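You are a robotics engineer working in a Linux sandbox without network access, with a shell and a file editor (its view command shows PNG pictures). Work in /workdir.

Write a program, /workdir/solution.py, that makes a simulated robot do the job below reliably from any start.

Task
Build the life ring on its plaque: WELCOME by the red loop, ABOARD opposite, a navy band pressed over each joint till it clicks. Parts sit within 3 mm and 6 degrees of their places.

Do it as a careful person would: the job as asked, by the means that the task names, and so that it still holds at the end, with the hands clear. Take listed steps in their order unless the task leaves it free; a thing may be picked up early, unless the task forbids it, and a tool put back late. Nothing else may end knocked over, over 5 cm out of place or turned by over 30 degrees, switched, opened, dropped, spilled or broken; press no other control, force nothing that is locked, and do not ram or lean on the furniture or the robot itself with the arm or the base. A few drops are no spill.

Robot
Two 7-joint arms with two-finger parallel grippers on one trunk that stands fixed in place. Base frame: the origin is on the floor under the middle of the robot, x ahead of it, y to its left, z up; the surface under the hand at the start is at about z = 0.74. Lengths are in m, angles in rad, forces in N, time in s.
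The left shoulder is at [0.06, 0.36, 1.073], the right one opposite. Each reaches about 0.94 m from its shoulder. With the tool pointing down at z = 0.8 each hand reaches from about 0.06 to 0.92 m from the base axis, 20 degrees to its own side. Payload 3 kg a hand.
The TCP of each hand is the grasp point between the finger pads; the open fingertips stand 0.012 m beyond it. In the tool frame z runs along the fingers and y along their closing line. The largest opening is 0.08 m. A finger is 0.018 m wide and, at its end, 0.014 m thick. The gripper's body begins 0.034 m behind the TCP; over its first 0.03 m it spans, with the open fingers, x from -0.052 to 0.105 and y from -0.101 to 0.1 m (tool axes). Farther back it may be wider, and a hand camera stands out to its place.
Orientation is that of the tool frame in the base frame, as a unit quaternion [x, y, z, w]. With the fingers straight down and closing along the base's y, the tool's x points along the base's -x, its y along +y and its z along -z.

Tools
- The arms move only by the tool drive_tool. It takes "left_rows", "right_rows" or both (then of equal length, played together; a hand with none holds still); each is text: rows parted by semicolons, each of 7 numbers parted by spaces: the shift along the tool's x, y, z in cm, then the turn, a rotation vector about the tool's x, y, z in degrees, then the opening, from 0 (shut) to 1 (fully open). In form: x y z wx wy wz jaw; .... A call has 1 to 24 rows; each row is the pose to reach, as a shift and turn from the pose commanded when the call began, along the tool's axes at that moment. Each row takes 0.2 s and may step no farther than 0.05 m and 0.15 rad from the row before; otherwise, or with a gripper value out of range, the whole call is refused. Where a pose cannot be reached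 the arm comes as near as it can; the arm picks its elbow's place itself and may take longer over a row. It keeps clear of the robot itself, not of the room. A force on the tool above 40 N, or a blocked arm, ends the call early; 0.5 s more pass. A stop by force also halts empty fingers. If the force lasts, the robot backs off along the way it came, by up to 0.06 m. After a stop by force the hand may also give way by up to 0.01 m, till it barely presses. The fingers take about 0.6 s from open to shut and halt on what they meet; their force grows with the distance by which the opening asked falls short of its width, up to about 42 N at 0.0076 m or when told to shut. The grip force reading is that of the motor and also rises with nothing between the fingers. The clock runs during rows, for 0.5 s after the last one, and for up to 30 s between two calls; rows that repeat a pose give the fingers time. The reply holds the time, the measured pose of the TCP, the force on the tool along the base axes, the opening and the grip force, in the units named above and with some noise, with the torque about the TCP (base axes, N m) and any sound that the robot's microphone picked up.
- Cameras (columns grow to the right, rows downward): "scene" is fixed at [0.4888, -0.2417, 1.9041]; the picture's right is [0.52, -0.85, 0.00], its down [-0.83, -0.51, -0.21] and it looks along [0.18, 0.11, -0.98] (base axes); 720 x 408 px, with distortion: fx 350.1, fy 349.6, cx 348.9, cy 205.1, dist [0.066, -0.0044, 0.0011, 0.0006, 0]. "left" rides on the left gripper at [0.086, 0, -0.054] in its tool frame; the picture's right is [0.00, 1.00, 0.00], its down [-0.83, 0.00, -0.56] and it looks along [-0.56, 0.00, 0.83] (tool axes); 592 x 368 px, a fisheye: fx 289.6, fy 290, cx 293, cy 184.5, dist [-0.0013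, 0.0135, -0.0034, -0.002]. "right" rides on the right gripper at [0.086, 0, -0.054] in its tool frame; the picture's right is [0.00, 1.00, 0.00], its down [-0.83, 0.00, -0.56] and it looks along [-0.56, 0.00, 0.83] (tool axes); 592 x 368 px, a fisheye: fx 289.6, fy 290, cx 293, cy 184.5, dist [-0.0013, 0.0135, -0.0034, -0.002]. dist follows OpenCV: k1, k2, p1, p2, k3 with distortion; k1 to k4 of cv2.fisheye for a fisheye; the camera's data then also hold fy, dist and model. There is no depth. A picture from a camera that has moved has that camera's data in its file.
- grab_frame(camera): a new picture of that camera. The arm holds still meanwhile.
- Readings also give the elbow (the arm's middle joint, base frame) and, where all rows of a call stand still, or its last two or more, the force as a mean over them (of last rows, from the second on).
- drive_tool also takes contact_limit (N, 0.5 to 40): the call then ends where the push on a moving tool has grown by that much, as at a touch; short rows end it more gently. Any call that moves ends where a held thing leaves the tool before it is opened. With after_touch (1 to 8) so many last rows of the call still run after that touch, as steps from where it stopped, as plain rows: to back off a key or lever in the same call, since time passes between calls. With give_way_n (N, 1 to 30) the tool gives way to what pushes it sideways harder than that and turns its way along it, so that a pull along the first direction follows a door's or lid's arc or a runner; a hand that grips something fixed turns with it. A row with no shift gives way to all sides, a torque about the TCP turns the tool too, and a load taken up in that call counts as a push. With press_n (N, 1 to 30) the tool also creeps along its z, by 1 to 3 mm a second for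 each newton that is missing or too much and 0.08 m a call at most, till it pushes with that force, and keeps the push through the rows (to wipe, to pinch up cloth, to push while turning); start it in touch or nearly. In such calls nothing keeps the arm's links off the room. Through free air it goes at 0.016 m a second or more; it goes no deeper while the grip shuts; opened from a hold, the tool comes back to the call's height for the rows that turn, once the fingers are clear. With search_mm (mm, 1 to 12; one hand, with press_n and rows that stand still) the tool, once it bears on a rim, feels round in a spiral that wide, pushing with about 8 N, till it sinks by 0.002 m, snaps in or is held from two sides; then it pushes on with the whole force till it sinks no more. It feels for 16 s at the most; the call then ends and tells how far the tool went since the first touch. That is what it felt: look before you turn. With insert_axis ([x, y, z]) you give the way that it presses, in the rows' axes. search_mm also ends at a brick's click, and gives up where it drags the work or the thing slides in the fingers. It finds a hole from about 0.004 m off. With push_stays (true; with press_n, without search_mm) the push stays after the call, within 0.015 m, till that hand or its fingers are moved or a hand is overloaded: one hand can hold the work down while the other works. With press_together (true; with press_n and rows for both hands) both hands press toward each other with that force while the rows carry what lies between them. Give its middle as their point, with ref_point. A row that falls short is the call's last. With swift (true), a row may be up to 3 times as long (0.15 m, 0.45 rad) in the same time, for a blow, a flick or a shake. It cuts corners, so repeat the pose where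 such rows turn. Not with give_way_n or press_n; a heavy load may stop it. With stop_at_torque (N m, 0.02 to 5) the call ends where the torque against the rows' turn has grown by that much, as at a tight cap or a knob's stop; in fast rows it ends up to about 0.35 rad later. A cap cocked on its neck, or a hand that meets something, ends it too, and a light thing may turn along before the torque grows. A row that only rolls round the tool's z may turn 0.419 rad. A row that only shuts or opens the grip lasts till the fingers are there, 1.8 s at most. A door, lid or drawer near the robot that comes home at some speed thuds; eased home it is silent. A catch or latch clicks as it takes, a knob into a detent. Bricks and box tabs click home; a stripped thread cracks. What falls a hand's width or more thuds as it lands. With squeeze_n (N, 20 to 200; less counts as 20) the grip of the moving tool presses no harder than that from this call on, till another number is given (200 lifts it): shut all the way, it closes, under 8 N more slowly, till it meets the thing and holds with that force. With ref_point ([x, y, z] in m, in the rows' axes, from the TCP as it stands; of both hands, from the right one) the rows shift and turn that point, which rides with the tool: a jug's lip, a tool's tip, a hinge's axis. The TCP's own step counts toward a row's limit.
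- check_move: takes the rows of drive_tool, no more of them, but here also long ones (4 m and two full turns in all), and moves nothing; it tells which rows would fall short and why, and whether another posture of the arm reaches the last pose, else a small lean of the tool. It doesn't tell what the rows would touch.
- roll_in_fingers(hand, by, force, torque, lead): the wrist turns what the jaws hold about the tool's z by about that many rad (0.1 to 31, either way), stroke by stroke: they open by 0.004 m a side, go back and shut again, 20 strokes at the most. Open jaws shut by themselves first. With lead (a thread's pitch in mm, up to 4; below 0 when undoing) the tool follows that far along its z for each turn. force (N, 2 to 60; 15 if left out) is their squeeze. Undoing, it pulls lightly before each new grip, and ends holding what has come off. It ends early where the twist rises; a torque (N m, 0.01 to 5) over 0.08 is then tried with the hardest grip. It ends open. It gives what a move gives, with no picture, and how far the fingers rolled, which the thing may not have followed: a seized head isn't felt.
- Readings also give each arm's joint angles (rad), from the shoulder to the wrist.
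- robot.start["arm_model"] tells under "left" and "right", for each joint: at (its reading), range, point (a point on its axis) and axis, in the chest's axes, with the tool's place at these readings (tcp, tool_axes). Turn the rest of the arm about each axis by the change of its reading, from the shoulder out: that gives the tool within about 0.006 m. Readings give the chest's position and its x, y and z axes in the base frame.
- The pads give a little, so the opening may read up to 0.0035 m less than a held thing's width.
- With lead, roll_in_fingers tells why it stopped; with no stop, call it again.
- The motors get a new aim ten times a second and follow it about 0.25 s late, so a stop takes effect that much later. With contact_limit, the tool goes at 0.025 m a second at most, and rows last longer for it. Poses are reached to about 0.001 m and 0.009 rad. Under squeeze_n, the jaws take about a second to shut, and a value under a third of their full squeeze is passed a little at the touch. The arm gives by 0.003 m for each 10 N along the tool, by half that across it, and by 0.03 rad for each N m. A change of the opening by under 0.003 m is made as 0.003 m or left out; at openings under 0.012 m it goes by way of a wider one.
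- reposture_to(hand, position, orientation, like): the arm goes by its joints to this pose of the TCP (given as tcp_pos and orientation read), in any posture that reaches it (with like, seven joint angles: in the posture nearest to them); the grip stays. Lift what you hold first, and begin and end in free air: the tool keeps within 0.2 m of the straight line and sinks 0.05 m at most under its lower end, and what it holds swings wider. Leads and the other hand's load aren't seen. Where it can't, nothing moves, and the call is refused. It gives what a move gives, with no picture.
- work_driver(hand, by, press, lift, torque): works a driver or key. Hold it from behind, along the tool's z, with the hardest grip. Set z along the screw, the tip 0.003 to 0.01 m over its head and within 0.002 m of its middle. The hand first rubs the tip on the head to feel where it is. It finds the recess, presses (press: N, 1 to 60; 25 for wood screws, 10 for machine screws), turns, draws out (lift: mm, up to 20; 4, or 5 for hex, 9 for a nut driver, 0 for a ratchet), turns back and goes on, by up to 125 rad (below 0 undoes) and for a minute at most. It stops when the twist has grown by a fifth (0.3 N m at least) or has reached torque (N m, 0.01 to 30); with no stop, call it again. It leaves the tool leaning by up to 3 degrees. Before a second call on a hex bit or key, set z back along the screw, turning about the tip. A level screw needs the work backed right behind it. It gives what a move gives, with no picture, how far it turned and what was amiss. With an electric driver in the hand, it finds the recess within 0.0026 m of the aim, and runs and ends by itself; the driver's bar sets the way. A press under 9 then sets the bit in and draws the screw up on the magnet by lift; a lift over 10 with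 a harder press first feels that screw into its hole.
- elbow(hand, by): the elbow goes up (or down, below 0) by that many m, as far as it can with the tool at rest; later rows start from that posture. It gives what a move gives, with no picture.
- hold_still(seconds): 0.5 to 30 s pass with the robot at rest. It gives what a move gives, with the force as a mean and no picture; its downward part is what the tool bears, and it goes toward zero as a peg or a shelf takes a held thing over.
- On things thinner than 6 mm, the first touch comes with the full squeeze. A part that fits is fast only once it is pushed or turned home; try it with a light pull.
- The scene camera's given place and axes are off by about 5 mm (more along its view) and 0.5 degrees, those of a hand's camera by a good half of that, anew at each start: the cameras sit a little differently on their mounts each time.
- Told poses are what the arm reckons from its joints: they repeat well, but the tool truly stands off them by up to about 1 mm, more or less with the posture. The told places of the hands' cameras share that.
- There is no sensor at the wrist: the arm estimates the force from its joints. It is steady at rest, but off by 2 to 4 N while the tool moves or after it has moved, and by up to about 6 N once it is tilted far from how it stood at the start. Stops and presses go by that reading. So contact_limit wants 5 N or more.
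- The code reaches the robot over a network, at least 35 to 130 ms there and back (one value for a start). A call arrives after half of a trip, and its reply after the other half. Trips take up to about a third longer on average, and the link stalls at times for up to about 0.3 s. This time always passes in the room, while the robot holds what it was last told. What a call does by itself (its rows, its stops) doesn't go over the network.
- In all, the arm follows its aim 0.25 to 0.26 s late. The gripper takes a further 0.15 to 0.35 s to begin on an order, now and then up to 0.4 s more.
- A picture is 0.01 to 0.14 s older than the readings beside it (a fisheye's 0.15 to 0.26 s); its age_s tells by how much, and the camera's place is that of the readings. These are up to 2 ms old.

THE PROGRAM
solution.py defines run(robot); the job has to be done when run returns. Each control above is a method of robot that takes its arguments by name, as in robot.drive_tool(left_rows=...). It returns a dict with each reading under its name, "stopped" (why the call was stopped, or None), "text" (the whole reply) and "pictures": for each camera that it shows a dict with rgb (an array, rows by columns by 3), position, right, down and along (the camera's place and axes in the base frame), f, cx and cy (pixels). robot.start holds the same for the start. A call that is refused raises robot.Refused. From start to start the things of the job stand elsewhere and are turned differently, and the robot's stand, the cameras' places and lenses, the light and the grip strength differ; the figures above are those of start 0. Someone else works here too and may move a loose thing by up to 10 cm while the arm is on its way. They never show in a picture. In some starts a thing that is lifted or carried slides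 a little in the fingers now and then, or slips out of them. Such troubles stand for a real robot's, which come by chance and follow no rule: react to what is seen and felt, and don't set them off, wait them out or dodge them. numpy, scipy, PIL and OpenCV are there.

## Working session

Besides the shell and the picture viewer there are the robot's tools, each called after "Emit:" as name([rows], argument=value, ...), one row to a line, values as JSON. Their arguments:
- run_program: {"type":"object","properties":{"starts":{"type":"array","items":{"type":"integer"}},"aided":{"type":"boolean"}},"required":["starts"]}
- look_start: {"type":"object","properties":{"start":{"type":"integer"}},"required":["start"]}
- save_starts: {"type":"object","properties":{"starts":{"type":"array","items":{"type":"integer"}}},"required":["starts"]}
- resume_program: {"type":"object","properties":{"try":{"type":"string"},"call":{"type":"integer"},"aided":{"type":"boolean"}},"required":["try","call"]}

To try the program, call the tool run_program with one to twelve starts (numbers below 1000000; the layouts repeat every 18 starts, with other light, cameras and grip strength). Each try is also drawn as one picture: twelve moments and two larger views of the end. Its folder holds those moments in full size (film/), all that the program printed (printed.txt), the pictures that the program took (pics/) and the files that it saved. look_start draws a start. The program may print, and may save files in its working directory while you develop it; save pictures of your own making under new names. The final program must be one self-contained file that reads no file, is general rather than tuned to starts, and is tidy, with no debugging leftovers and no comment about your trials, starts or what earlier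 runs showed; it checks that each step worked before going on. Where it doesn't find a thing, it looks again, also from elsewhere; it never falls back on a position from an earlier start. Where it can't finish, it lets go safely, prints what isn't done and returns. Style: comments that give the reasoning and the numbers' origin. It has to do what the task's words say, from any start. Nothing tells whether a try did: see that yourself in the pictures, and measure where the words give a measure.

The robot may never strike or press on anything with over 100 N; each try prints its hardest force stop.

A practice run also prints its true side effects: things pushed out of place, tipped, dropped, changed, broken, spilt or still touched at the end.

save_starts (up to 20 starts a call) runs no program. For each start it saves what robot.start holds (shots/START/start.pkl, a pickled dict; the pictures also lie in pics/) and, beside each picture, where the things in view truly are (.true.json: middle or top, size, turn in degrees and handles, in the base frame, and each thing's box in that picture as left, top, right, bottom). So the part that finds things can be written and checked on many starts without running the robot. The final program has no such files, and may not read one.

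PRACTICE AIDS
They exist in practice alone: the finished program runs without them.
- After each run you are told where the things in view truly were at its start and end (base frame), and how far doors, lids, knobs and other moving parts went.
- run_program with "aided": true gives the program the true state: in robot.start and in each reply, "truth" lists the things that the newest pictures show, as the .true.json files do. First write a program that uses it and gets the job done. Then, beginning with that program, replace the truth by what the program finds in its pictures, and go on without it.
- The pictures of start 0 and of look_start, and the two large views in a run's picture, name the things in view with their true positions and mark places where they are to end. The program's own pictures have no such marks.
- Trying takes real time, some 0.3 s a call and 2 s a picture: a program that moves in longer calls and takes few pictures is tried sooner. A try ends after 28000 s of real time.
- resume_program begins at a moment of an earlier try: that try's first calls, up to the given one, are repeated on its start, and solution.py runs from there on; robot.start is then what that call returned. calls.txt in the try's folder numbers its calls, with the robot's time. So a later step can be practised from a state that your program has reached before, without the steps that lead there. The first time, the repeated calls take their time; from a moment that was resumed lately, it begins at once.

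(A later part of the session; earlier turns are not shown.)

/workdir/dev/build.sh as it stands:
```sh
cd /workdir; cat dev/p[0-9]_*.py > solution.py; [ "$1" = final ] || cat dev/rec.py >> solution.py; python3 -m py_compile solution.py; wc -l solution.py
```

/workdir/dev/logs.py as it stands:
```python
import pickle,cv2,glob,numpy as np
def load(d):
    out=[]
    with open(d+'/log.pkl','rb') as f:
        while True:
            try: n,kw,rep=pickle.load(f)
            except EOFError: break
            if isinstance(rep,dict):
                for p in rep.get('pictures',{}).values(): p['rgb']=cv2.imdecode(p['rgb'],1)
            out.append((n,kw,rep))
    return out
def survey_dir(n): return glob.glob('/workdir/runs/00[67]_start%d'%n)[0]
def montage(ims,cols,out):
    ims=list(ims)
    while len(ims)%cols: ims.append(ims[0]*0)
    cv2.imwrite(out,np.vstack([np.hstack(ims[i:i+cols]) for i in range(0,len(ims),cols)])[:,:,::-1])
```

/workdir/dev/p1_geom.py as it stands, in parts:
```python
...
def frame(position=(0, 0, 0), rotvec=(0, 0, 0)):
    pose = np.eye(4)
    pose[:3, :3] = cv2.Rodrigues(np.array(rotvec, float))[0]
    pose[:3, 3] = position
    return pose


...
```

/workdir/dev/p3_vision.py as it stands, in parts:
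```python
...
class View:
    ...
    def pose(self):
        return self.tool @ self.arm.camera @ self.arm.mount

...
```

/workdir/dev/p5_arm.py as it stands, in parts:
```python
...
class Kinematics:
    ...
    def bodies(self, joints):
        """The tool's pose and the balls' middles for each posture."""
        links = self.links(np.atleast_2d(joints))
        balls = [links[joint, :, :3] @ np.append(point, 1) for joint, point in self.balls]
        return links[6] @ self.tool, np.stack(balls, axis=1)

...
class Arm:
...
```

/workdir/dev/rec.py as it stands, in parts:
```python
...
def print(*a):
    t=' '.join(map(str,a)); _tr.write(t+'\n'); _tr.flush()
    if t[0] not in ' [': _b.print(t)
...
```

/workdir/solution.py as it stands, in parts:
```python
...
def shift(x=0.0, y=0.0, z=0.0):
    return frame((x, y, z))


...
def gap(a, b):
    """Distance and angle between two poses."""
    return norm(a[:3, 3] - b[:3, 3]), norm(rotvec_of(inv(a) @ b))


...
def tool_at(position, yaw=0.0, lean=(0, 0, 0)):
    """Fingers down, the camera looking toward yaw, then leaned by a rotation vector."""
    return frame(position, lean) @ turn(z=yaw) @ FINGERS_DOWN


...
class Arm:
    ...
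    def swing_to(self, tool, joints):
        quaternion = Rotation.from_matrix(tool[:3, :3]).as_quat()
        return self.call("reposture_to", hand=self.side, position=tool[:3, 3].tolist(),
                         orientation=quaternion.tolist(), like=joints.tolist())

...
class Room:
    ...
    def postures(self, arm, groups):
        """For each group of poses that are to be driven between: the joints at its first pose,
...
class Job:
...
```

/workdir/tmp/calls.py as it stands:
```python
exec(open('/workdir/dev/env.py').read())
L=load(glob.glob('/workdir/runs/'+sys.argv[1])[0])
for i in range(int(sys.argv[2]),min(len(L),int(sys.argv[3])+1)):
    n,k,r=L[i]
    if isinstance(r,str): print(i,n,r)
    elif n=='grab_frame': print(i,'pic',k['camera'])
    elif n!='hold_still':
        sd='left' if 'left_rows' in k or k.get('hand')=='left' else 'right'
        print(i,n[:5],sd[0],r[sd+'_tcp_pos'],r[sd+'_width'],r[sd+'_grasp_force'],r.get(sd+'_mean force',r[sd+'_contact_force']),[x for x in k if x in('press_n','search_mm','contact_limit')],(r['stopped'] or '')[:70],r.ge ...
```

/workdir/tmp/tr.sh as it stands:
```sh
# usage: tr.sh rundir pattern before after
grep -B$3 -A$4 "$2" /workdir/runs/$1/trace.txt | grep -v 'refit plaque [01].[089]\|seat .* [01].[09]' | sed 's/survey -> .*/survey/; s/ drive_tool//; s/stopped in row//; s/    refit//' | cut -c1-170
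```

```bash
cd /workdir; cat > tmp/v2.py <<'E'
exec(open('/workdir/dev/env.py').read())
for d in sys.argv[1:]:
    L=load('/workdir/runs/'+d); rd=dict(L[0][2]); arms={s:Arm(NoRobot,s,rd) for s in ('left','right')}; c=0
    for i,(n,k,r) in enumerate(L):
        if isinstance(r,str) and c<2:
            c+=1; a=arms[k['hand']]; print(d,i,k['hand'],'from',np.round(a.joints,2),np.round(a.pose[:3,3],3),np.round(a.pose[:3,2],2),np.round(a.pose[:3,0],2))
            T=frame(k['position'],Rotation.from_quat(k['orientation']).as_rotvec()); print('   to',np.round(k['like'],2),np.round(T[:3,3],3),np.round(T[:3,2],2),np.round(T[:3,0],2))
            way=np.linspace(a.joints,k['like'],9); tools,balls=a.model.bodies(way); print(np.round(tools[:,:3,3],3).tolist()); print(np.round(balls[-1],2).tolist())
            o=[b for b in arms.values() if b is not a][0]; print('  other',np.round(o.pose[:3,3],3))
        elif isinstance(r,dict) and n!='grab_frame': rd.update(r)
    print(L[0][2]['arm_model']['left']['range'])
E
python3 tmp/v2.py 019_start35 015_start7; sh tmp/tr.sh 019_start35 'does not go down' 40 2; sh tmp/tr.sh 019_start36 'cannot be fitted' 14 30
```

```text
019_start35 353 left from [ 0.64  0.35 -0.31  2.34  2.4   0.11 -2.06] [0.535 0.262 0.829] [ 0.49 -0.16 -0.86] [-0.87  0.   -0.5 ]
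   to [ 0.21  0.73 -0.1   1.7   0.24  1.49  0.13] [0.559 0.26  0.808] [-0.7  -0.09 -0.71] [-0.7  -0.09  0.7 ]
[[0.535, 0.262, 0.829], [0.59, 0.233, 0.836], [0.625, 0.2, 0.841], [0.639, 0.17, 0.842], [0.636, 0.151, 0.837], [0.62, 0.148, 0.828], [0.598, 0.166, 0.817], [0.576, 0.205, 0.809], [0.559, 0.26, 0.808]]
[[0.32, 0.25, 1.25], [0.34, 0.37, 1.26], [0.46, 0.29, 1.23], [0.51, 0.29, 1.17], [0.64, 0.28, 1.02], [0.64, 0.21, 1.02], [0.67, 0.27, 0.92], [0.72, 0.28, 0.97]]
  other [ 0.42 -0.33  1.03]
019_start35 355 left from [ 0.64  0.35 -0.31  2.34  2.4   0.11 -2.06] [0.536 0.262 0.829] [ 0.49 -0.16 -0.86] [-0.87  0.   -0.5 ]
   to [ 0.21  0.73 -0.1   1.7   0.24  1.49  0.13] [0.559 0.26  0.808] [-0.7  -0.09 -0.71] [-0.7  -0.09  0.7 ]
[[0.535, 0.262, 0.829], [0.59, 0.233, 0.836], [0.625, 0.2, 0.841], [0.639, 0.17, 0.842], [0.636, 0.151, 0.837], [0.62, 0.148, 0.828], [0.598, 0.166, 0.817], [0.576, 0.205, 0.809], [0.559, 0.26, 0.808]]
[[0.32, 0.25, 1.25], [0.34, 0.37, 1.26], [0.46, 0.29, 1.23], [0.51, 0.29, 1.17], [0.64, 0.28, 1.02], [0.64, 0.21, 1.02], [0.67, 0.27, 0.92], [0.72, 0.28, 0.97]]
  other [ 0.42 -0.33  1.03]
[[-2.86234, 2.86234], [-1.72788, 1.72788], [-2.86234, 2.86234], [0.10472, 3.03687], [-2.86234, 2.86234], [-0.57596, 3.12414], [-3.64774, 2.07694]]
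015_start7 606 left from [ 0.17 -0.54 -0.09  2.71 -0.05  0.97  0.13] [0.42 0.33 1.03] [ 0. -0. -1.] [-1. -0. -0.]
   to [ 1.32  0.87 -0.1   1.28  0.05  0.96  0.3 ] [ 0.301 -0.357  0.868] [ 0.05 -0.02 -1.  ] [-0.59  0.81 -0.04]
[[0.42, 0.33, 1.031], [0.469, 0.268, 1.043], [0.506, 0.19, 1.045], [0.528, 0.1, 1.037], [0.529, 0.002, 1.02], [0.508, -0.1, 0.993], [0.461, -0.198, 0.958], [0.392, -0.286, 0.916], [0.301, -0.357, 0.868]]
[[0.08, 0.06, 1.21], [0.2, 0.09, 1.22], [0.18, -0.05, 1.22], [0.2, -0.11, 1.18], [0.26, -0.27, 1.07], [0.19, -0.29, 1.07], [0.29, -0.35, 1.03], [0.29, -0.35, 1.09]]
  other [ 0.42 -0.33  1.03]
[[-2.86234, 2.86234], [-1.72788, 1.72788], [-2.86234, 2.86234], [0.10472, 3.03687], [-2.86234, 2.86234], [-0.57596, 3.12414], [-3.64774, 2.07694]]
Looking again: the plaque is not where it was seen.
[88 137s] survey
[88 137s] slide_plaque [626.4, 2.4, 753.7] [0.0, -0.0, -4.1]
[88 137s] take_hold left plaque cost 0.0 
[100 169s] slide_plaque [622.3, -1.1, 754.4] [0.1, -0.0, -2.5]
[100 169s] take_hold left plaque cost 0.0 
[112 185s] slide_plaque [614.2, 10.6, 754.7] [0.1, -0.0, -1.6]
[112 185s] take_hold left plaque cost 0.0 
[124 201s] take_hold left WELCOME quarter cost 1.6
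 WELCOME 1.00 d=[-0.8, -0.7, 1.3, 0.2, 0.8, 0.0] [869.9, 417.5, 747.8] [-4.4, -5.9, -45.7]
 WELCOME 1.00 d=[-0.1, -0.7, -0.2, -0.1, 0.2, 0.0] [869.4, 417.0, 747.7] [-4.6, -6.0, -45.6]
 WELCOME(held) 1.00 d=[1.1, -0.0, 0.8, -0.1, -0.0, 0.3] 
[134 217s] fit_part left WELCOME quarter  0
 WELCOME(held) 1.00 d=[0.0, -0.1, 0.0, -0.1, -0.0, 0.0] 
 WELCOME(held) 1.00 d=[0.0, -0.1, 0.3, -0.2, -0.0, 0.0] 
  [142 226s]  2 (left hand): TOUCH 
 WELCOME(held) 0.98 d=[-0.0, -0.0, -0.2, -0.3, -0.0, 0.0] 
  [146 230s]  2 (left hand): TOUCH 
 WELCOME(held) 0.98 d=[0.0, -0.0, 0.2, -0.2, -0.0, 0.0] 
  [150 234s]  2 (left hand): TOUCH 
  [151 241s]  {'the left tool went since the first touch': '[-0.0029, 0.0089, -0.0002]'}
 WELCOME(held) 1.00 d=[0.0, 0.0, -0.3, 0.2, -0.0, 0.1] 
  [156 247s]  2 (left hand): TOUCH 
  [157 253s]  {'the left tool went since the first touch': '[-0.0019, 0.0077, -0.0002]'}
Looking again: the WELCOME quarter does not go down into its place.
[159 256s] set_down left
[188 292s] survey
[144 230s] fit_part right plain quarter  90
 plain q(held) 1.00 d=[-0.1, 1.2, -2.2, -0.2, 0.0, 0.9] 
 plain q(held) 1.00 d=[0.0, 0.0, -0.0, 0.0, 0.0, 0.0] 
[157 247s] take_hold right plain quarter cost 0.8
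 plain q 1.00 d=[-0.3, -0.5, 1.9, -0.2, 0.5, -0.1] [878.3, -378.1, 749.5] [-0.5, 0.1, -91.0]
 plain q 1.00 d=[0.3, -0.4, 0.0, 0.1, -0.2, 0.0] [877.9, -378.4, 749.5] [-0.3, 0.2, -91.0]
 plain q(held) 1.00 d=[0.9, -0.2, 0.0, -0.6, -0.0, 0.0] 
[167 262s] fit_part right plain quarter  270
 plain q(held) 0.98 d=[-0.6, -4.7, -3.8, -12.7, 0.4, 2.6] 
Looking again: the plain quarter cannot be fitted as it sits in the fingers.
[173 273s] set_down right
  [176 280s]  5 (right hand): TOUCH 
[203 313s] survey
[203 313s] take_hold left upturned quarter cost 2.8
 upturne 0.89 d=[-2.5, -6.0, 5.6, 3.4, -4.6, -5.7] [543.6, 12.5, 764.4] [-3.2, -2.7, -20.1]
 upturne 0.89 d=[0.9, 0.4, -1.1, 0.4, -9.2, 0.3] [542.9, 13.2, 765.5] [-12.4, -3.0, -20.4]
  [210 340s]  4 (left hand): TOUCH 
  [211 341s]  2 (left hand): TOUCH 
Looking again: the hand met something on its way to the upturned quarter.
[238 373s] survey
[238 373s] take_hold right plain quarter cost 0.0
 plain q 1.00 d=[0.7, 0.3, 0.7, -0.1, -0.7, 0.0] [499.6, -179.9, 740.7] [1.3, -0.0, 90.1]
 plain q 0.99 d=[0.2, -0.4, 0.1, -0.2, -0.4, -0.1] [500.1, -179.8, 740.8] [1.7, -0.2, 90.0]
  [247 404s]  6 (right hand): the held thing left the tool 
Looking again: something slipped from the right hand.
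[275 440s] survey
[275 440s] take_hold right plain quarter cost 0.0
 plain q 1.00 d=[0.7, -0.6, 0.3, -0.3, -0.5, 0.2] [499.7, -178.9, 740.8] [2.2, -0.2, 90.2]
 plain q 0.95 d=[-0.0, 0.3, 0.1, -0.3, -0.3, 0.1] [499.5, -178.9, 740.9] [2.5, -0.5, 90.3]
 plain q(held) 0.81 d=[0.9, 0.4, -0.1, 1.5, 0.0, 0.2] 
[285 470s] fit_part right plain quarter  270
 plain q(held) 1.00 d=[-0.5, -0.2, -0.5, -0.4, 2.8, -0.4] 
 plain q(held) 0.96 d=[0.0, -0.0, 0.0, -0.0, -0.0, 0.0] 
```

```bash
cd /workdir; sh tmp/tr.sh 019_start28 'shifted in' 30 60
```

```text
 plain q 0.98 d=[-0.4, 0.4, -0.1, 0.4, -0.4, -0.0] [599.2, -404.5, 750.5] [2.4, 0.2, -64.9]
 plain q(held) 0.80 d=[0.2, -0.1, -0.4, -1.0, 0.0, -0.0] 
[139 214s] fit_part right plain quarter  90
  [140 217s reposture_to] stopped (right hand): the held thing left the tool 
Looking again: something slipped from the right hand.
[169 252s] survey
[169 252s] take_hold right plain quarter cost 0.0
 plain q 0.97 d=[-0.4, 0.1, 0.5, -0.5, -0.5, -0.6] [618.5, -84.4, 764.4] [-21.1, 0.1, -88.9]
 plain q 0.97 d=[-0.2, 0.2, -0.1, 0.3, -0.1, -0.1] [618.7, -84.2, 764.3] [-21.0, 0.4, -89.1]
 plain q(held) 0.81 d=[0.3, 0.1, -0.9, -0.9, 0.0, 0.2] 
[179 278s] fit_part right plain quarter  90
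 plain q(held) 0.85 d=[0.3, -0.2, 0.7, -0.6, -4.4, -0.1] 
 plain q(held) 0.81 d=[0.0, 0.0, 0.0, 0.0, 0.0, -0.0] 
  [187 293s]  3 (right hand): TOUCH 
[192 300s] take_hold right plain quarter cost 0.0
 plain q 1.00 d=[-0.9, -0.2, 1.4, -0.3, -0.6, -0.5] [779.3, -460.7, 750.5] [1.2, -0.1, -60.8]
 plain q 0.97 d=[-0.2, 0.2, -0.0, 0.1, -0.8, -0.0] [779.3, -460.5, 750.5] [2.0, 0.0, -60.8]
 plain q(held) 0.99 d=[-0.2, 0.6, -0.9, 0.0, 2.6, 0.3] 
[202 313s] fit_part right plain quarter  270
  [203 317s reposture_to] stopped (right hand): the held thing left the tool 
Looking again: something slipped from the right hand.
[231 352s] survey
[231 352s] take_hold right upturned quarter cost 3.5
 upturne 1.00 d=[1.5, -0.6, 4.0, -1.4, -5.9, 0.2] [683.1, -51.4, 768.5] [1.7, 2.0, 135.9]
 upturne 1.00 d=[-0.3, 0.2, 2.1, -0.4, -0.3, 0.7] [682.7, -51.4, 766.3] [1.4, 2.3, 135.2]
 upturne(held) 0.45 d=[15.9, 69.7, -49.8, -10.6, 1.7, 22.1] 
Looking again: the upturned quarter has shifted in the fingers.
[242 386s] set_down right
[272 424s] survey
[272 424s] take_hold right plain quarter cost 0.0
 plain q 0.99 d=[-0.5, 0.9, 1.8, 0.4, -0.1, 0.1] [824.9, -342.6, 749.1] [0.5, -5.4, -91.6]
 plain q 0.99 d=[0.3, -0.1, -0.3, -0.2, -0.7, -0.0] [824.8, -343.0, 748.9] [1.2, -5.6, -91.7]
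  [281 456s]  6 (right hand): the held thing left the tool 
Looking again: something slipped from the right hand.
[307 488s] survey
[307 488s] take_hold right plain quarter cost 0.0
 plain q 1.00 d=[-0.6, 0.2, 2.7, 0.1, -0.3, -0.1] [819.1, -385.5, 749.6] [1.9, -5.7, -100.3]
 plain q 1.00 d=[0.0, -0.1, -0.0, -0.3, -0.5, 0.2] [818.9, -385.5, 749.6] [2.4, -6.0, -100.2]
 plain q(held) 0.86 d=[1.1, -0.4, 0.6, 1.1, -4.0, -0.2] 
[317 520s] fit_part right plain quarter  270
 plain q(held) 0.87 d=[0.2, 0.2, -0.2, 0.2, -0.0, 0.1] 
 plain q(held) 0.85 d=[0.1, -0.0, 0.0, -0.0, -0.0, 0.1] 
    seat ABOARD  n3 0.28 3.0mm 4.3deg
Looking again: the ABOARD quarter does not sit in its place.
[365 589s] survey
[365 589s] take_hold right ABOARD quarter cost 0.0
 ABOARD  0.98 d=[0.8, 0.1, 1.1, -0.4, -1.3, -0.1] [500.5, -128.7, 749.5] [5.7, 5.2, -16.6]
 ABOARD  0.97 d=[0.2, 0.1, 0.1, 0.1, -0.9, -0.2] [500.7, -128.6, 749.7] [6.6, 5.3, -16.8]
 ABOARD (held) 0.84 d=[0.6, -0.4, -0.7, -1.3, 0.0, -0.4] 
[375 616s] fit_part right ABOARD quarter  180
  [376 620s reposture_to] stopped (right hand): the held thing left the tool 
Looking again: something slipped from the right hand.
    seat ABOARD  n4 0.59 7.1mm 0.6deg
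[404 655s] survey
[404 655s] take_hold right ABOARD quarter cost 0.0
 ABOARD  1.00 d=[0.7, 0.7, 0.7, -0.0, -0.1, 0.1] [654.8, -28.0, 775.4] [6.7, -14.1, -10.6]
 ABOARD  0.97 d=[-0.2, -0.0, -0.4, 0.0, 0.1, -0.0] [654.6, -28.1, 775.0] [6.5, -14.1, -10.6]
 ABOARD (held) 0.93 d=[0.4, 1.1, -0.8, 0.3, 0.0, 0.5] 
[414 690s] fit_part right ABOARD quarter  180
 ABOARD (held) 0.97 d=[0.1, -0.1, 0.0, -0.0, 0.1, -0.1] 
 ABOARD (held) 0.90 d=[0.0, -0.0, -0.1, -0.1, -0.0, -0.1] 
[437 720s] take_hold left band cost 0.0
 band 0.98 d=[0.9, -0.2, 0.8, -0.2, 0.2, -0.6] [594.1, 295.7, 750.2] [-0.4, 0.4, 131.0]
 band 0.97 d=[0.3, -0.1, 0.0, 0.1, -0.2, -0.0] [594.1, 296.0, 750.2] [-0.2, 0.5, 131.0]
 band(held) 1.00 d=[0.5, -0.1, -0.8, 0.3, 0.0, -0.4] 
[448 738s] fit_part left band  315
 band(held) 0.91 d=[0.0, -0.0, -0.0, 0.0, 0.0, -0.1] 
 band(held) 0.89 d=[0.0, -0.1, -0.1, 0.0, 0.0, 0.1] 
  [456 750s]  3 (left hand): TOUCH 
  [457 753s]  {'heard': 'snap'}
```

```bash
cd /workdir; cat tmp/u4.py; python3 tmp/u4.py '019_start28' 231 256; python3 tmp/calls.py 019_start28 231 250
```

```text
exec(open('/workdir/dev/env.py').read())
arms,V=run_views(sys.argv[1]); ns=list(map(int,sys.argv[2:]))
W=[v for v in V if v.n in ns] if ns[0]>0 else V[ns[0]:]
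print([v.n for v in W])
for v in W: print(v.n,[(t['name'][:7],t['centre'],t['yaw'],t['tilt']) for t in v.truth or [] if norm(np.array(t['centre'])-v.tool[:3,3])<0.13])
montage([v.rgb[::-1,::-1] for v in W],2,'tmp/a.png')
[231]
231 []
231 pic left
232 drive r [0.42, -0.33, 1.0301] 0.0598 0.2 [0.07, 0.37, 0.38] []  
233 repos r [0.6955, -0.0065, 0.8421] 0.0598 0.0 [-0.7, 0.1, 1.1] []  
235 pic right
236 drive r [0.7047, -0.0131, 0.8044] 0.0598 0.1 [-0.42, -0.75, 1.2] ['contact_limit']  
237 pic right
238 drive r [0.7045, -0.0147, 0.7669] 0.0598 0.0 [0.85, -0.66, 0.87] ['contact_limit']  
239 drive r [0.7046, -0.0147, 0.767] 0.0434 39.1 [0.89, -0.75, 0.88] []  
240 drive r [0.7045, -0.0147, 0.8294] 0.0434 39.5 [0.19, -0.52, 0.37] []  
241 pic right
242 drive r [0.7045, -0.0147, 0.8293] 0.0434 38.8 [0.4, -0.45, 0.08] []  
243 repos r [0.5047, -0.163, 0.834] 0.0434 39.0 [-0.3, -0.6, 0.3] []  
244 repos r [0.4904, -0.1509, 0.815] 0.0434 39.0 [0.9, -0.7, 1.3] []  
245 drive r [0.4912, -0.15, 0.7712] 0.0434 39.5 [0.44, -0.41, -0.6] ['contact_limit']  
246 drive r [0.4912, -0.15, 0.7712] 0.0572 0.1 [0.43, -0.61, -0.19] []  
247 drive r [0.4909, -0.1501, 0.8407] 0.0572 0.0 [-0.02, -1.1, 0.99] []  
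248 drive r [0.4909, -0.1501, 0.8407] 0.0801 0.0 [0.02, -1.08, 0.88] []  
249 repos r [0.5598, -0.0996, 0.9997] 0.0801 0.0 [-0.1, 0.1, 1.2] []  
```

View /workdir/tmp/a.png

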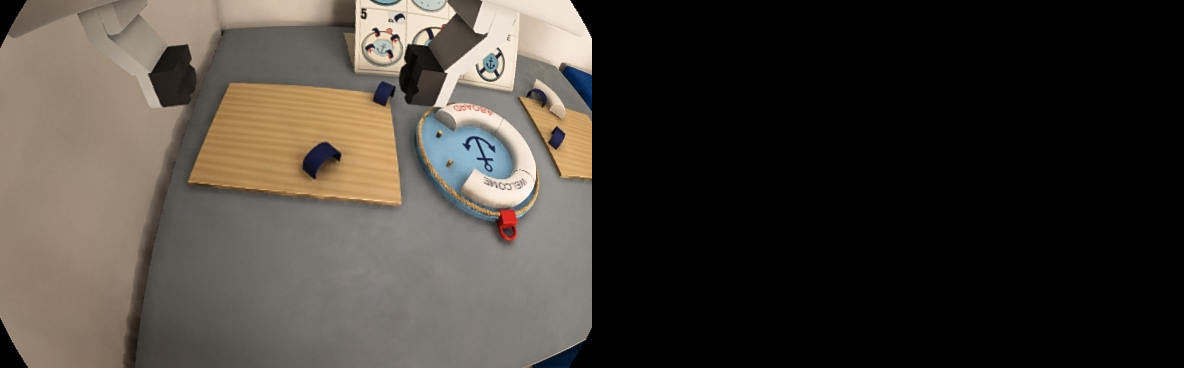

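```bash
cd /workdir; python3 tmp/u4.py '019_start35' 137 140 144 148; python3 tmp/calls.py 019_start35 134 158; grep -n "calibrate" runs/019_start35/trace.txt; grep -A32 "^\[134" runs/019_start35/trace.txt | cut -c1-150; grep -A22 "^\[188" runs/019_start35/trace.txt | cut -c1-150
```

```text
[137, 140, 144, 148]
137 []
140 []
144 []
148 []
134 pic left
135 repos l [0.7042, 0.0041, 0.8171] 0.0448 25.0 [-0.9, 0.5, -1.0] []  
137 pic left
138 drive l [0.7032, 0.0049, 0.807] 0.0448 25.1 [-0.28, 0.82, -0.61] []  
139 drive l [0.7041, 0.0057, 0.7888] 0.0448 25.1 [-1.06, 0.85, 0.72] ['contact_limit']  
140 pic left
141 drive l [0.7039, 0.0042, 0.7864] 0.0448 24.7 [-1.17, 0.01, -0.09] ['contact_limit']  
142 drive l [0.7043, 0.0043, 0.7764] 0.0448 24.9 [-1.4, 0.1, 1.5] ['contact_limit'] stopped in row 2 (left hand): the force on the tool changed by as much 
143 drive l [0.7045, 0.005, 0.7886] 0.0448 25.4 [-1.52, 1.1, 1.11] ['contact_limit']  
144 pic left
145 drive l [0.7036, 0.0057, 0.7871] 0.0448 24.8 [-0.55, 0.44, -0.26] ['contact_limit']  
146 drive l [0.704, 0.0042, 0.7765] 0.0448 24.5 [-0.1, -0.2, 1.3] ['contact_limit'] stopped in row 2 (left hand): the force on the tool changed by as much 
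147 drive l [0.7037, 0.0047, 0.7887] 0.0448 24.8 [-2.55, -0.37, 0.33] ['contact_limit']  
148 pic left
149 drive l [0.7038, 0.0049, 0.7866] 0.0448 25.1 [-2.57, -1.05, 0.49] ['contact_limit']  
150 drive l [0.7037, 0.0047, 0.7766] 0.0448 25.2 [-2.1, 1.6, 1.6] ['contact_limit'] stopped in row 2 (left hand): the force on the tool changed by as much 
151 drive l [0.7006, 0.0134, 0.776] 0.0448 24.5 [-1.31, -0.58, 8.23] ['press_n', 'search_mm']  
152 drive l [0.7007, 0.0135, 0.7762] 0.0448 25.1 [-1.25, -0.69, 3.01] []  
153 drive l [0.7028, 0.0057, 0.787] 0.0448 24.7 [-1.06, 0.54, -0.11] ['contact_limit']  
154 pic left
155 drive l [0.7027, 0.0078, 0.7864] 0.0448 25.2 [-0.52, 0.58, 0.44] ['contact_limit']  
156 drive l [0.703, 0.0081, 0.7764] 0.0448 25.0 [-3.2, 0.8, 0.2] ['contact_limit'] stopped in row 2 (left hand): the force on the tool changed by as much 
157 drive l [0.701, 0.0158, 0.7761] 0.0448 25.0 [-3.02, 0.49, 7.74] ['press_n', 'search_mm']  
158 drive l [0.7013, 0.0157, 0.7763] 0.0448 25.3 [-7.01, 0.35, 2.55] []  
1:[37 50s] calibrate -> left n4 mount [0.5, -1.6, 0.1, -0.7, -1.5, -2.5] plaque [728.0, -60.4, 754.2] [-0.0, -0.0, 1.8]
2:[50 71s] calibrate -> right n4 mount [3.4, -0.8, -5.8, 2.4, -5.1, 7.5] plaque [727.4, -62.1, 755.1] [-0.1, -0.1, 1.1]
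[134 217s] fit_part left WELCOME quarter  0
    refit WELCOME(held) 1.00 d=[0.0, -0.1, 0.0, -0.1, -0.0, 0.0] 
    refit plaque 0.97 d=[0.7, 0.7, -0.7, -0.0, -0.0, 0.1] 
    refit WELCOME(held) 1.00 d=[0.0, -0.1, 0.3, -0.2, -0.0, 0.0] 
    refit plaque 0.96 d=[-0.1, -0.0, 0.6, -0.0, -0.0, 0.0] 
  [142 226s drive_tool] stopped in row 2 (left hand): TOUCH 
    refit WELCOME(held) 0.98 d=[-0.0, -0.0, -0.2, -0.3, -0.0, 0.0] 
    refit plaque 0.98 d=[-0.0, -0.3, -0.2, -0.0, 0.0, -0.0] 
  [146 230s drive_tool] stopped in row 2 (left hand): TOUCH 
    refit WELCOME(held) 0.98 d=[0.0, -0.0, 0.2, -0.2, -0.0, 0.0] 
    refit plaque 0.99 d=[-0.2, 0.1, -0.1, -0.0, -0.0, -0.0] 
  [150 234s drive_tool] stopped in row 2 (left hand): TOUCH 
  [151 241s drive_tool]  {'the left tool went since the first touch': '[-0.0029, 0.0089, -0.0002]'}
    refit WELCOME(held) 1.00 d=[0.0, 0.0, -0.3, 0.2, -0.0, 0.1] 
    refit plaque 0.98 d=[-1.4, 5.5, -0.1, -0.0, -0.0, -1.2] 
  [156 247s drive_tool] stopped in row 2 (left hand): TOUCH 
  [157 253s drive_tool]  {'the left tool went since the first touch': '[-0.0019, 0.0077, -0.0002]'}
Looking again: the WELCOME quarter does not go down into its place.
[159 256s] set_down left
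[188 292s] survey -> AB[675.6, 398.7, 747.8] [0.8, -0.4, 146.1]; WE[549.2, 260.3, 739.5] [0.7, 0.1, 0.4]; pl[866.7, -507.1, 747.2] [1.5, 0.3, -65.8]; 
[188 292s] take_hold left WELCOME quarter cost 0.0
    refit WELCOME 1.00 d=[0.6, -0.5, 1.0, -0.1, -0.5, -0.2] [549.8, 259.8, 740.5] [1.1, 0.1, 0.2]
    refit WELCOME 1.00 d=[-0.2, -0.0, 0.0, -0.0, -0.1, 0.0] [549.7, 259.8, 740.5] [1.2, 0.0, 0.2]
    refit WELCOME(held) 0.97 d=[0.9, -0.7, -0.1, 0.6, 1.4, 0.0] 
[198 324s] fit_part left WELCOME quarter  0
    refit WELCOME(held) 0.92 d=[0.0, 0.0, -0.2, 0.1, 0.0, 0.0] 
    refit plaque 0.96 d=[0.6, 0.1, -0.1, -0.0, -0.0, -0.3] 
    refit WELCOME(held) 0.95 d=[-0.0, 0.0, 0.1, -0.1, -0.0, -0.0] 
    refit plaque 0.96 d=[0.4, -0.2, 0.1, -0.0, -0.0, 0.1] 
  [206 334s drive_tool] stopped in row 1 (left hand): TOUCH 
    refit WELCOME(held) 0.95 d=[0.0, 0.1, 0.0, 0.3, -0.0, -0.0] 
    refit plaque 0.95 d=[-0.2, 0.1, -0.2, -0.0, -0.0, 0.0] 
    refit plaque 0.92 d=[-0.0, -0.2, -0.1, -0.0, -0.0, 0.1] 
[188 292s] survey -> AB[675.6, 398.7, 747.8] [0.8, -0.4, 146.1]; WE[549.2, 260.3, 739.5] [0.7, 0.1, 0.4]; pl[866.7, -507.1, 747.2] [1.5, 0.3, -65.8]; 
[188 292s] take_hold left WELCOME quarter cost 0.0
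    refit WELCOME 1.00 d=[0.6, -0.5, 1.0, -0.1, -0.5, -0.2] [549.8, 259.8, 740.5] [1.1, 0.1, 0.2]
    refit WELCOME 1.00 d=[-0.2, -0.0, 0.0, -0.0, -0.1, 0.0] [549.7, 259.8, 740.5] [1.2, 0.0, 0.2]
    refit WELCOME(held) 0.97 d=[0.9, -0.7, -0.1, 0.6, 1.4, 0.0] 
[198 324s] fit_part left WELCOME quarter  0
    refit WELCOME(held) 0.92 d=[0.0, 0.0, -0.2, 0.1, 0.0, 0.0] 
    refit plaque 0.96 d=[0.6, 0.1, -0.1, -0.0, -0.0, -0.3] 
    refit WELCOME(held) 0.95 d=[-0.0, 0.0, 0.1, -0.1, -0.0, -0.0] 
    refit plaque 0.96 d=[0.4, -0.2, 0.1, -0.0, -0.0, 0.1] 
  [206 334s drive_tool] stopped in row 1 (left hand): TOUCH 
    refit WELCOME(held) 0.95 d=[0.0, 0.1, 0.0, 0.3, -0.0, -0.0] 
    refit plaque 0.95 d=[-0.2, 0.1, -0.2, -0.0, -0.0, 0.0] 
    refit plaque 0.92 d=[-0.0, -0.2, -0.1, -0.0, -0.0, 0.1] 
    seat WELCOME n1 0.98 0.3mm 0.3deg
[215 346s] take_hold left ABOARD quarter cost 0.0
    refit ABOARD  1.00 d=[-0.1, 0.5, 1.6, 0.3, 0.1, -0.3] [675.4, 398.2, 749.4] [0.7, -0.0, 145.8]
    refit ABOARD  0.99 d=[0.0, -0.0, 0.2, 0.0, -0.0, -0.1] [675.4, 398.3, 749.6] [0.8, 0.0, 145.7]
    refit ABOARD (held) 1.00 d=[0.4, 0.5, 0.5, -0.3, 0.1, 0.2] 
[225 359s] fit_part left ABOARD quarter  180
    refit ABOARD (held) 0.97 d=[0.1, -0.1, -0.2, 0.0, 0.1, -0.1] 
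    refit plaque 0.97 d=[0.3, 0.1, 0.4, 0.0, 0.0, 0.0] 
    refit ABOARD (held) 0.97 d=[-0.0, 0.0, 0.1, 0.1, 0.0, 0.1] 
    refit plaque 0.94 d=[-0.3, -0.1, 0.2, 0.0, 0.0, 0.1] 
```

View /workdir/tmp/a.png

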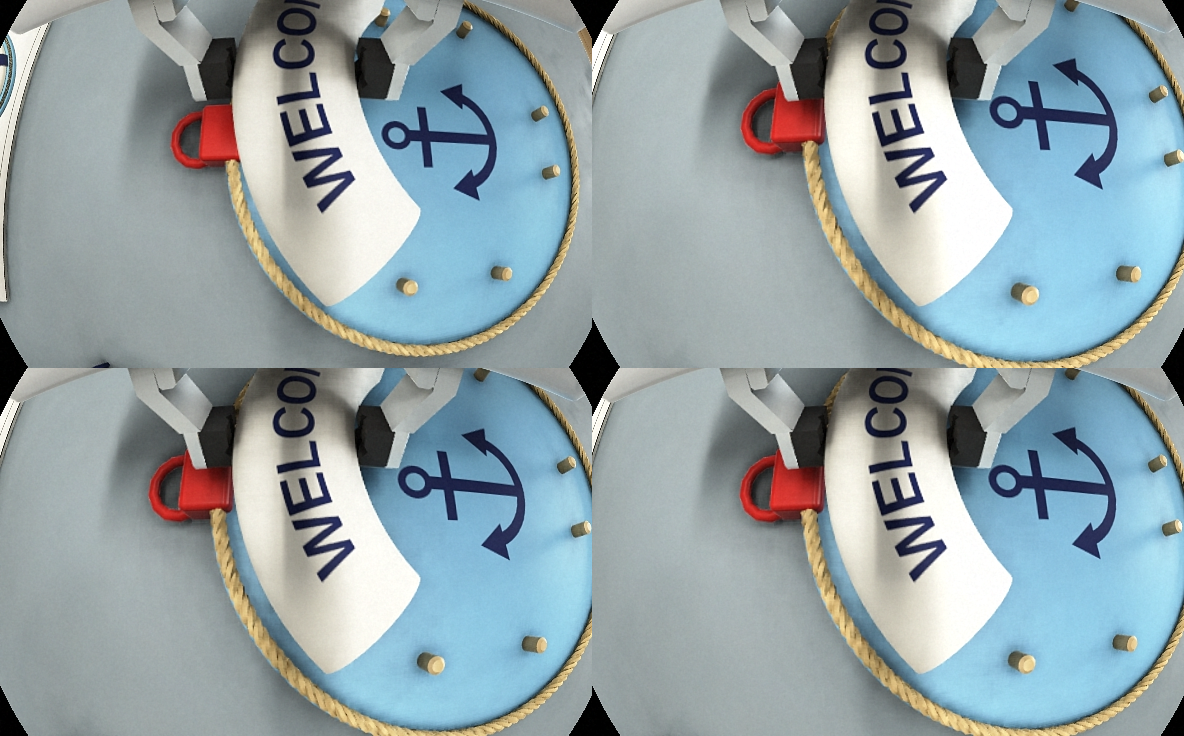

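```bash
cd /workdir; cat > tmp/exp_tail.py <<'E'
def _run(robot):
    job=Job(robot); arm,o=job.arms
    T=tool_at((0.42,-0.33,1.03)); o.swing_to(T,job.room.postures(o,[[T]])[0])
    def go(q):
        q=np.array(q,float)
        try: arm.swing_to(arm.model.bodies(q)[0][0],q); return 'ok' if abs(arm.joints-q).max()<0.15 else 'other%s'%np.round(arm.joints,1).tolist()
        except Setback as e: return 'NO'
    N=[0.21,0.2,-0.1,1.9,0,1.0,0.1]; A=[0.64,0.0,-0.31,2.34,2.4,0.11,-2.06]; B=[0.21,0.3,-0.1,1.7,0.24,1.49,0.13]
    _b.print('N',go(N),'A',go(A),'B',go(B),'N',go(N),'B',go(B),'N',go(N))
    _b.print(robot.check_move(left_rows='0 0 0 0 -20 0 1; 0 0 0 0 -35 0 1; 0 0 0 0 -50 0 1; 0 0 0 0 -65 0 1')['text'][:500])
    for q7 in (-3.1,-2.2,-1.5,-1,-0.5,0,0.5,1,1.5,2.0):
        out=[]
        for seq in (np.arange(1.0,2.5,0.15),np.arange(0.3,-0.56,-0.2)):
            go([0.21,0.1,-0.1,1.7,0,0.8,q7]); last=None
            for q6 in seq:
                r=go([0.21,0.1,-0.1,1.7,0,q6,q7])
                if r!='ok': break
                last=round(q6,2)
            out+=[last,r]
        _b.print(q7,out)
E
sh dev/build.sh; cat tmp/exp_tail.py >> solution.py
```

```text
1849 solution.py
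```

Emit:
run_program(starts=[17], aided=true)

```text
start 17: the program ran to its end; ended at 222 s after 176 calls; force stops 0; side effects: none; picture: runs/020_start17/film.png
truly, at the start (base frame, m): round plaque middle [0.746, -0.06, 0.753], turned -88.0 degrees; welcome ring quarter middle [0.865, 0.424, 0.762], turned -136.0 degrees; aboard ring quarter middle [0.683, 0.393, 0.763], turned 56.0 degrees; plain ring quarter middle [0.864, -0.494, 0.763], turned -156.0 degrees; plain ring quarter middle [0.686, -0.503, 0.763], turned -96.0 degrees; navy band middle [0.83, 0.178, 0.761], turned -84.0 degrees; navy band middle [0.638, 0.184, 0.753], turned -80.0 degrees; navy band middle [0.892, -0.267, 0.765], turned -52.0 degrees; navy band middle [0.704, -0.268, 0.761], turned -56.0 degrees; life ring parts board middle [0.752, 0.325, 0.744], turned -80.0 degrees; life ring parts board middle [0.795, -0.375, 0.744], turned -96.0 degrees
truly, at the end (base frame, m): round plaque middle [0.746, -0.06, 0.753], turned -88.0 degrees; welcome ring quarter middle [0.865, 0.424, 0.762], turned -136.0 degrees; aboard ring quarter middle [0.683, 0.393, 0.763], turned 56.0 degrees; plain ring quarter middle [0.864, -0.494, 0.763], turned -156.0 degrees; plain ring quarter middle [0.686, -0.503, 0.763], turned -96.0 degrees; navy band middle [0.83, 0.178, 0.761], turned -84.0 degrees; navy band middle [0.638, 0.184, 0.753], turned -80.0 degrees; navy band middle [0.892, -0.267, 0.765], turned -52.0 degrees; navy band middle [0.704, -0.268, 0.761], turned -56.0 degrees
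N ok A other[0.4, 0.0, -0.1, 2.3, 2.4, 0.1, -2.1] B ok N ok B ok N ok
every row is in reach
-3.1 [np.float64(2.35), 'ok', np.float64(-0.5), 'ok']
-2.2 [np.float64(2.35), 'ok', np.float64(-0.5), 'ok']
-1.5 [np.float64(2.35), 'ok', np.float64(-0.5), 'ok']
-1 [np.float64(2.35), 'ok', np.float64(-0.5), 'ok']
-0.5 [np.float64(2.35), 'ok', np.float64(-0.5), 'ok']
0 [np.float64(2.35), 'ok', np.float64(-0.5), 'ok']
0.5 [np.float64(2.35), 'ok', np.float64(-0.5), 'ok']
1 [np.float64(2.35), 'ok', np.float64(-0.5), 'ok']
1.5 [np.float64(2.35), 'ok', np.float64(-0.5), 'ok']
2.0 [np.float64(2.35), 'ok', np.float64(0.1), 'other[0.3, 0.1, -0.2, 1.7, 0.2, -0.1, 1.8]']
```

```bash
cd /workdir; cat > tmp/exp_tail.py <<'E'
def _run(robot):
    f=open('/workdir/runs/019_start35/log.pkl','rb'); L=[_pickle.load(f) for _ in range(354)]
    robot.start={**L[0][2],**robot.start}; k=L[353][1]
    job=Job(robot); arm,o=job.arms; arm.jaw=0
    S,qs=arm.pose,arm.joints; G=frame(k['position'],Rotation.from_quat(k['orientation']).as_rotvec()); qg=np.array(k['like'])
    def go(T,q):
        try: arm.swing_to(T,q); return 'ok%s'%np.round(arm.joints,2).tolist()
        except Setback as e: return 'NO'
    _b.print('same',go(G,qg))
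    for s in (0.9,0.75,0.5,0.25):
        q=qs+(qg-qs)*s; r=go(arm.model.bodies(q)[0][0],q); _b.print('share',s,np.round(q,2),r)
        if r!='NO':
            _b.print(' then goal',go(G,qg)); _b.print(' back',go(S,qs)); break
    if gap(arm.pose,S)[1]>0.1:
        for s in (0.5,0): q=qs+(qg-qs)*s; _b.print(' back2',go(arm.model.bodies(q)[0][0],q))
    for h in (0.02,0.05,0.1):
        r=go(shift(z=h)@G,qg); _b.print('higher',h,r)
        if r!='NO': _b.print(' then goal',go(G,qg)); break
E
sh dev/build.sh; cat tmp/exp_tail.py >> solution.py
```

```text
1849 solution.py
```

Emit:
resume_program(try="019_start35", call=352, aided=true)

```text
start 35: the program ran to its end; ended at 568 s after 9 calls; force stops 0; side effects: ring band1 is still touched; picture: runs/021_start35/film.png
truly, at the start (base frame, m): round plaque middle [0.746, -0.06, 0.753], turned -88.0 degrees; welcome ring quarter middle [0.865, 0.424, 0.762], turned -136.0 degrees; aboard ring quarter middle [0.683, 0.393, 0.763], turned 56.0 degrees; plain ring quarter middle [0.864, -0.494, 0.763], turned -156.0 degrees; plain ring quarter middle [0.686, -0.503, 0.763], turned -96.0 degrees; navy band middle [0.83, 0.178, 0.761], turned -84.0 degrees; navy band middle [0.638, 0.184, 0.753], turned -80.0 degrees; navy band middle [0.892, -0.267, 0.765], turned -52.0 degrees; navy band middle [0.704, -0.268, 0.761], turned -56.0 degrees; life ring parts board middle [0.752, 0.325, 0.744], turned -80.0 degrees; life ring parts board middle [0.795, -0.375, 0.744], turned -96.0 degrees
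truly, at the end (base frame, m): round plaque middle [0.632, 0.021, 0.753], turned -93.0 degrees; welcome ring quarter middle [0.692, 0.018, 0.768], turned -92.0 degrees; aboard ring quarter middle [0.535, 0.026, 0.768], turned 87.0 degrees; plain ring quarter middle [0.616, 0.1, 0.768], turned -3.0 degrees; plain ring quarter middle [0.611, -0.056, 0.768], turned 177.0 degrees; navy band middle [0.83, 0.178, 0.761], turned -84.0 degrees; navy band middle [0.534, 0.26, 0.815], turned -90.0 degrees; navy band middle [0.892, -0.267, 0.765], turned -52.0 degrees; navy band middle [0.673, -0.044, 0.77], turned 88.0 degrees; life ring parts board middle [0.752, 0.325, 0.744], turned -80.0 degrees
same NO
share 0.9 [ 0.26  0.7  -0.12  1.76  0.46  1.35 -0.09] ok[0.24, 0.7, -0.11, 1.76, 0.45, 1.35, -0.08]
 then goal ok[0.2, 0.73, -0.09, 1.7, 0.23, 1.48, 0.13]
 back NO
 back2 ok[0.39, 0.54, -0.17, 2.02, 1.31, 0.78, -0.96]
 back2 ok[0.66, 0.35, -0.33, 2.35, 2.38, 0.12, -2.01]
higher 0.02 NO
higher 0.05 NO
higher 0.1 NO
```

```bash
cd /workdir
for s in 32 36 37; do echo == $s; sh tmp/tr.sh 019_start$s 'band is not where' 4 4; done; grep -h "Looking again: something" -B3 runs/019_*/trace.txt | grep -c reposture;  grep -h "Looking again: something" -B3 runs/019_*/trace.txt | grep -c "drive_tool.*left the"
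```

```text
== 32
[315 471s] take_hold right band cost 0.0
 band 0.20 d=[-1.3, 12.0, 5.1, 6.2, -7.4, -9.3] [790.2, -297.4, 753.0] [4.7, 5.3, -1.3]
Looking again: the band is not where it was seen.
[346 509s] survey
[346 509s] take_hold right band cost 0.0
 band 1.00 d=[0.5, 0.6, 1.1, 1.3, -1.7, -0.2] [704.6, -313.9, 749.0] [-0.7, 0.6, 21.3]
 band 1.00 d=[0.1, 0.3, 0.3, 0.4, -0.4, -0.2] [704.5, -313.6, 749.3] [-0.2, 1.0, 21.1]
== 36
[332 541s] take_hold right band cost 0.0
 band 0.25 d=[-4.1, 25.7, 53.0, -42.9, -9.8, 23.2] [656.6, -311.6, 801.9] [-2.1, -42.9, 117.1]
Looking again: the band is not where it was seen.
[363 581s] survey
[363 581s] take_hold right band cost 0.0
 band 0.97 d=[0.3, 0.8, 0.7, 1.0, 0.2, 0.1] [720.2, -390.1, 749.7] [-0.2, 0.6, 76.5]
 band 0.98 d=[0.1, -0.2, 0.2, -0.4, -0.1, -0.0] [720.4, -390.1, 749.9] [-0.1, 0.2, 76.5]
== 37
    seat band n1 0.89 2.1mm 0.8deg
[286 445s] take_hold right band cost 0.0
 band 0.18 d=[6.0, 71.7, 95.2, 49.7, -64.2, 27.1] [646.3, -288.2, 842.8] [67.9, 19.8, 175.2]
Looking again: the band is not where it was seen.
[317 481s] survey
[317 481s] take_hold right band cost 0.0
 band 1.00 d=[0.3, 0.6, 0.8, 1.5, 1.0, -0.4] [728.0, -328.6, 749.3] [-0.1, 0.8, 123.3]
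 band 1.00 d=[-0.1, 0.1, 0.0, 0.2, -0.1, 0.1] [728.0, -328.7, 749.3] [0.0, 1.0, 123.4]
6
8
```

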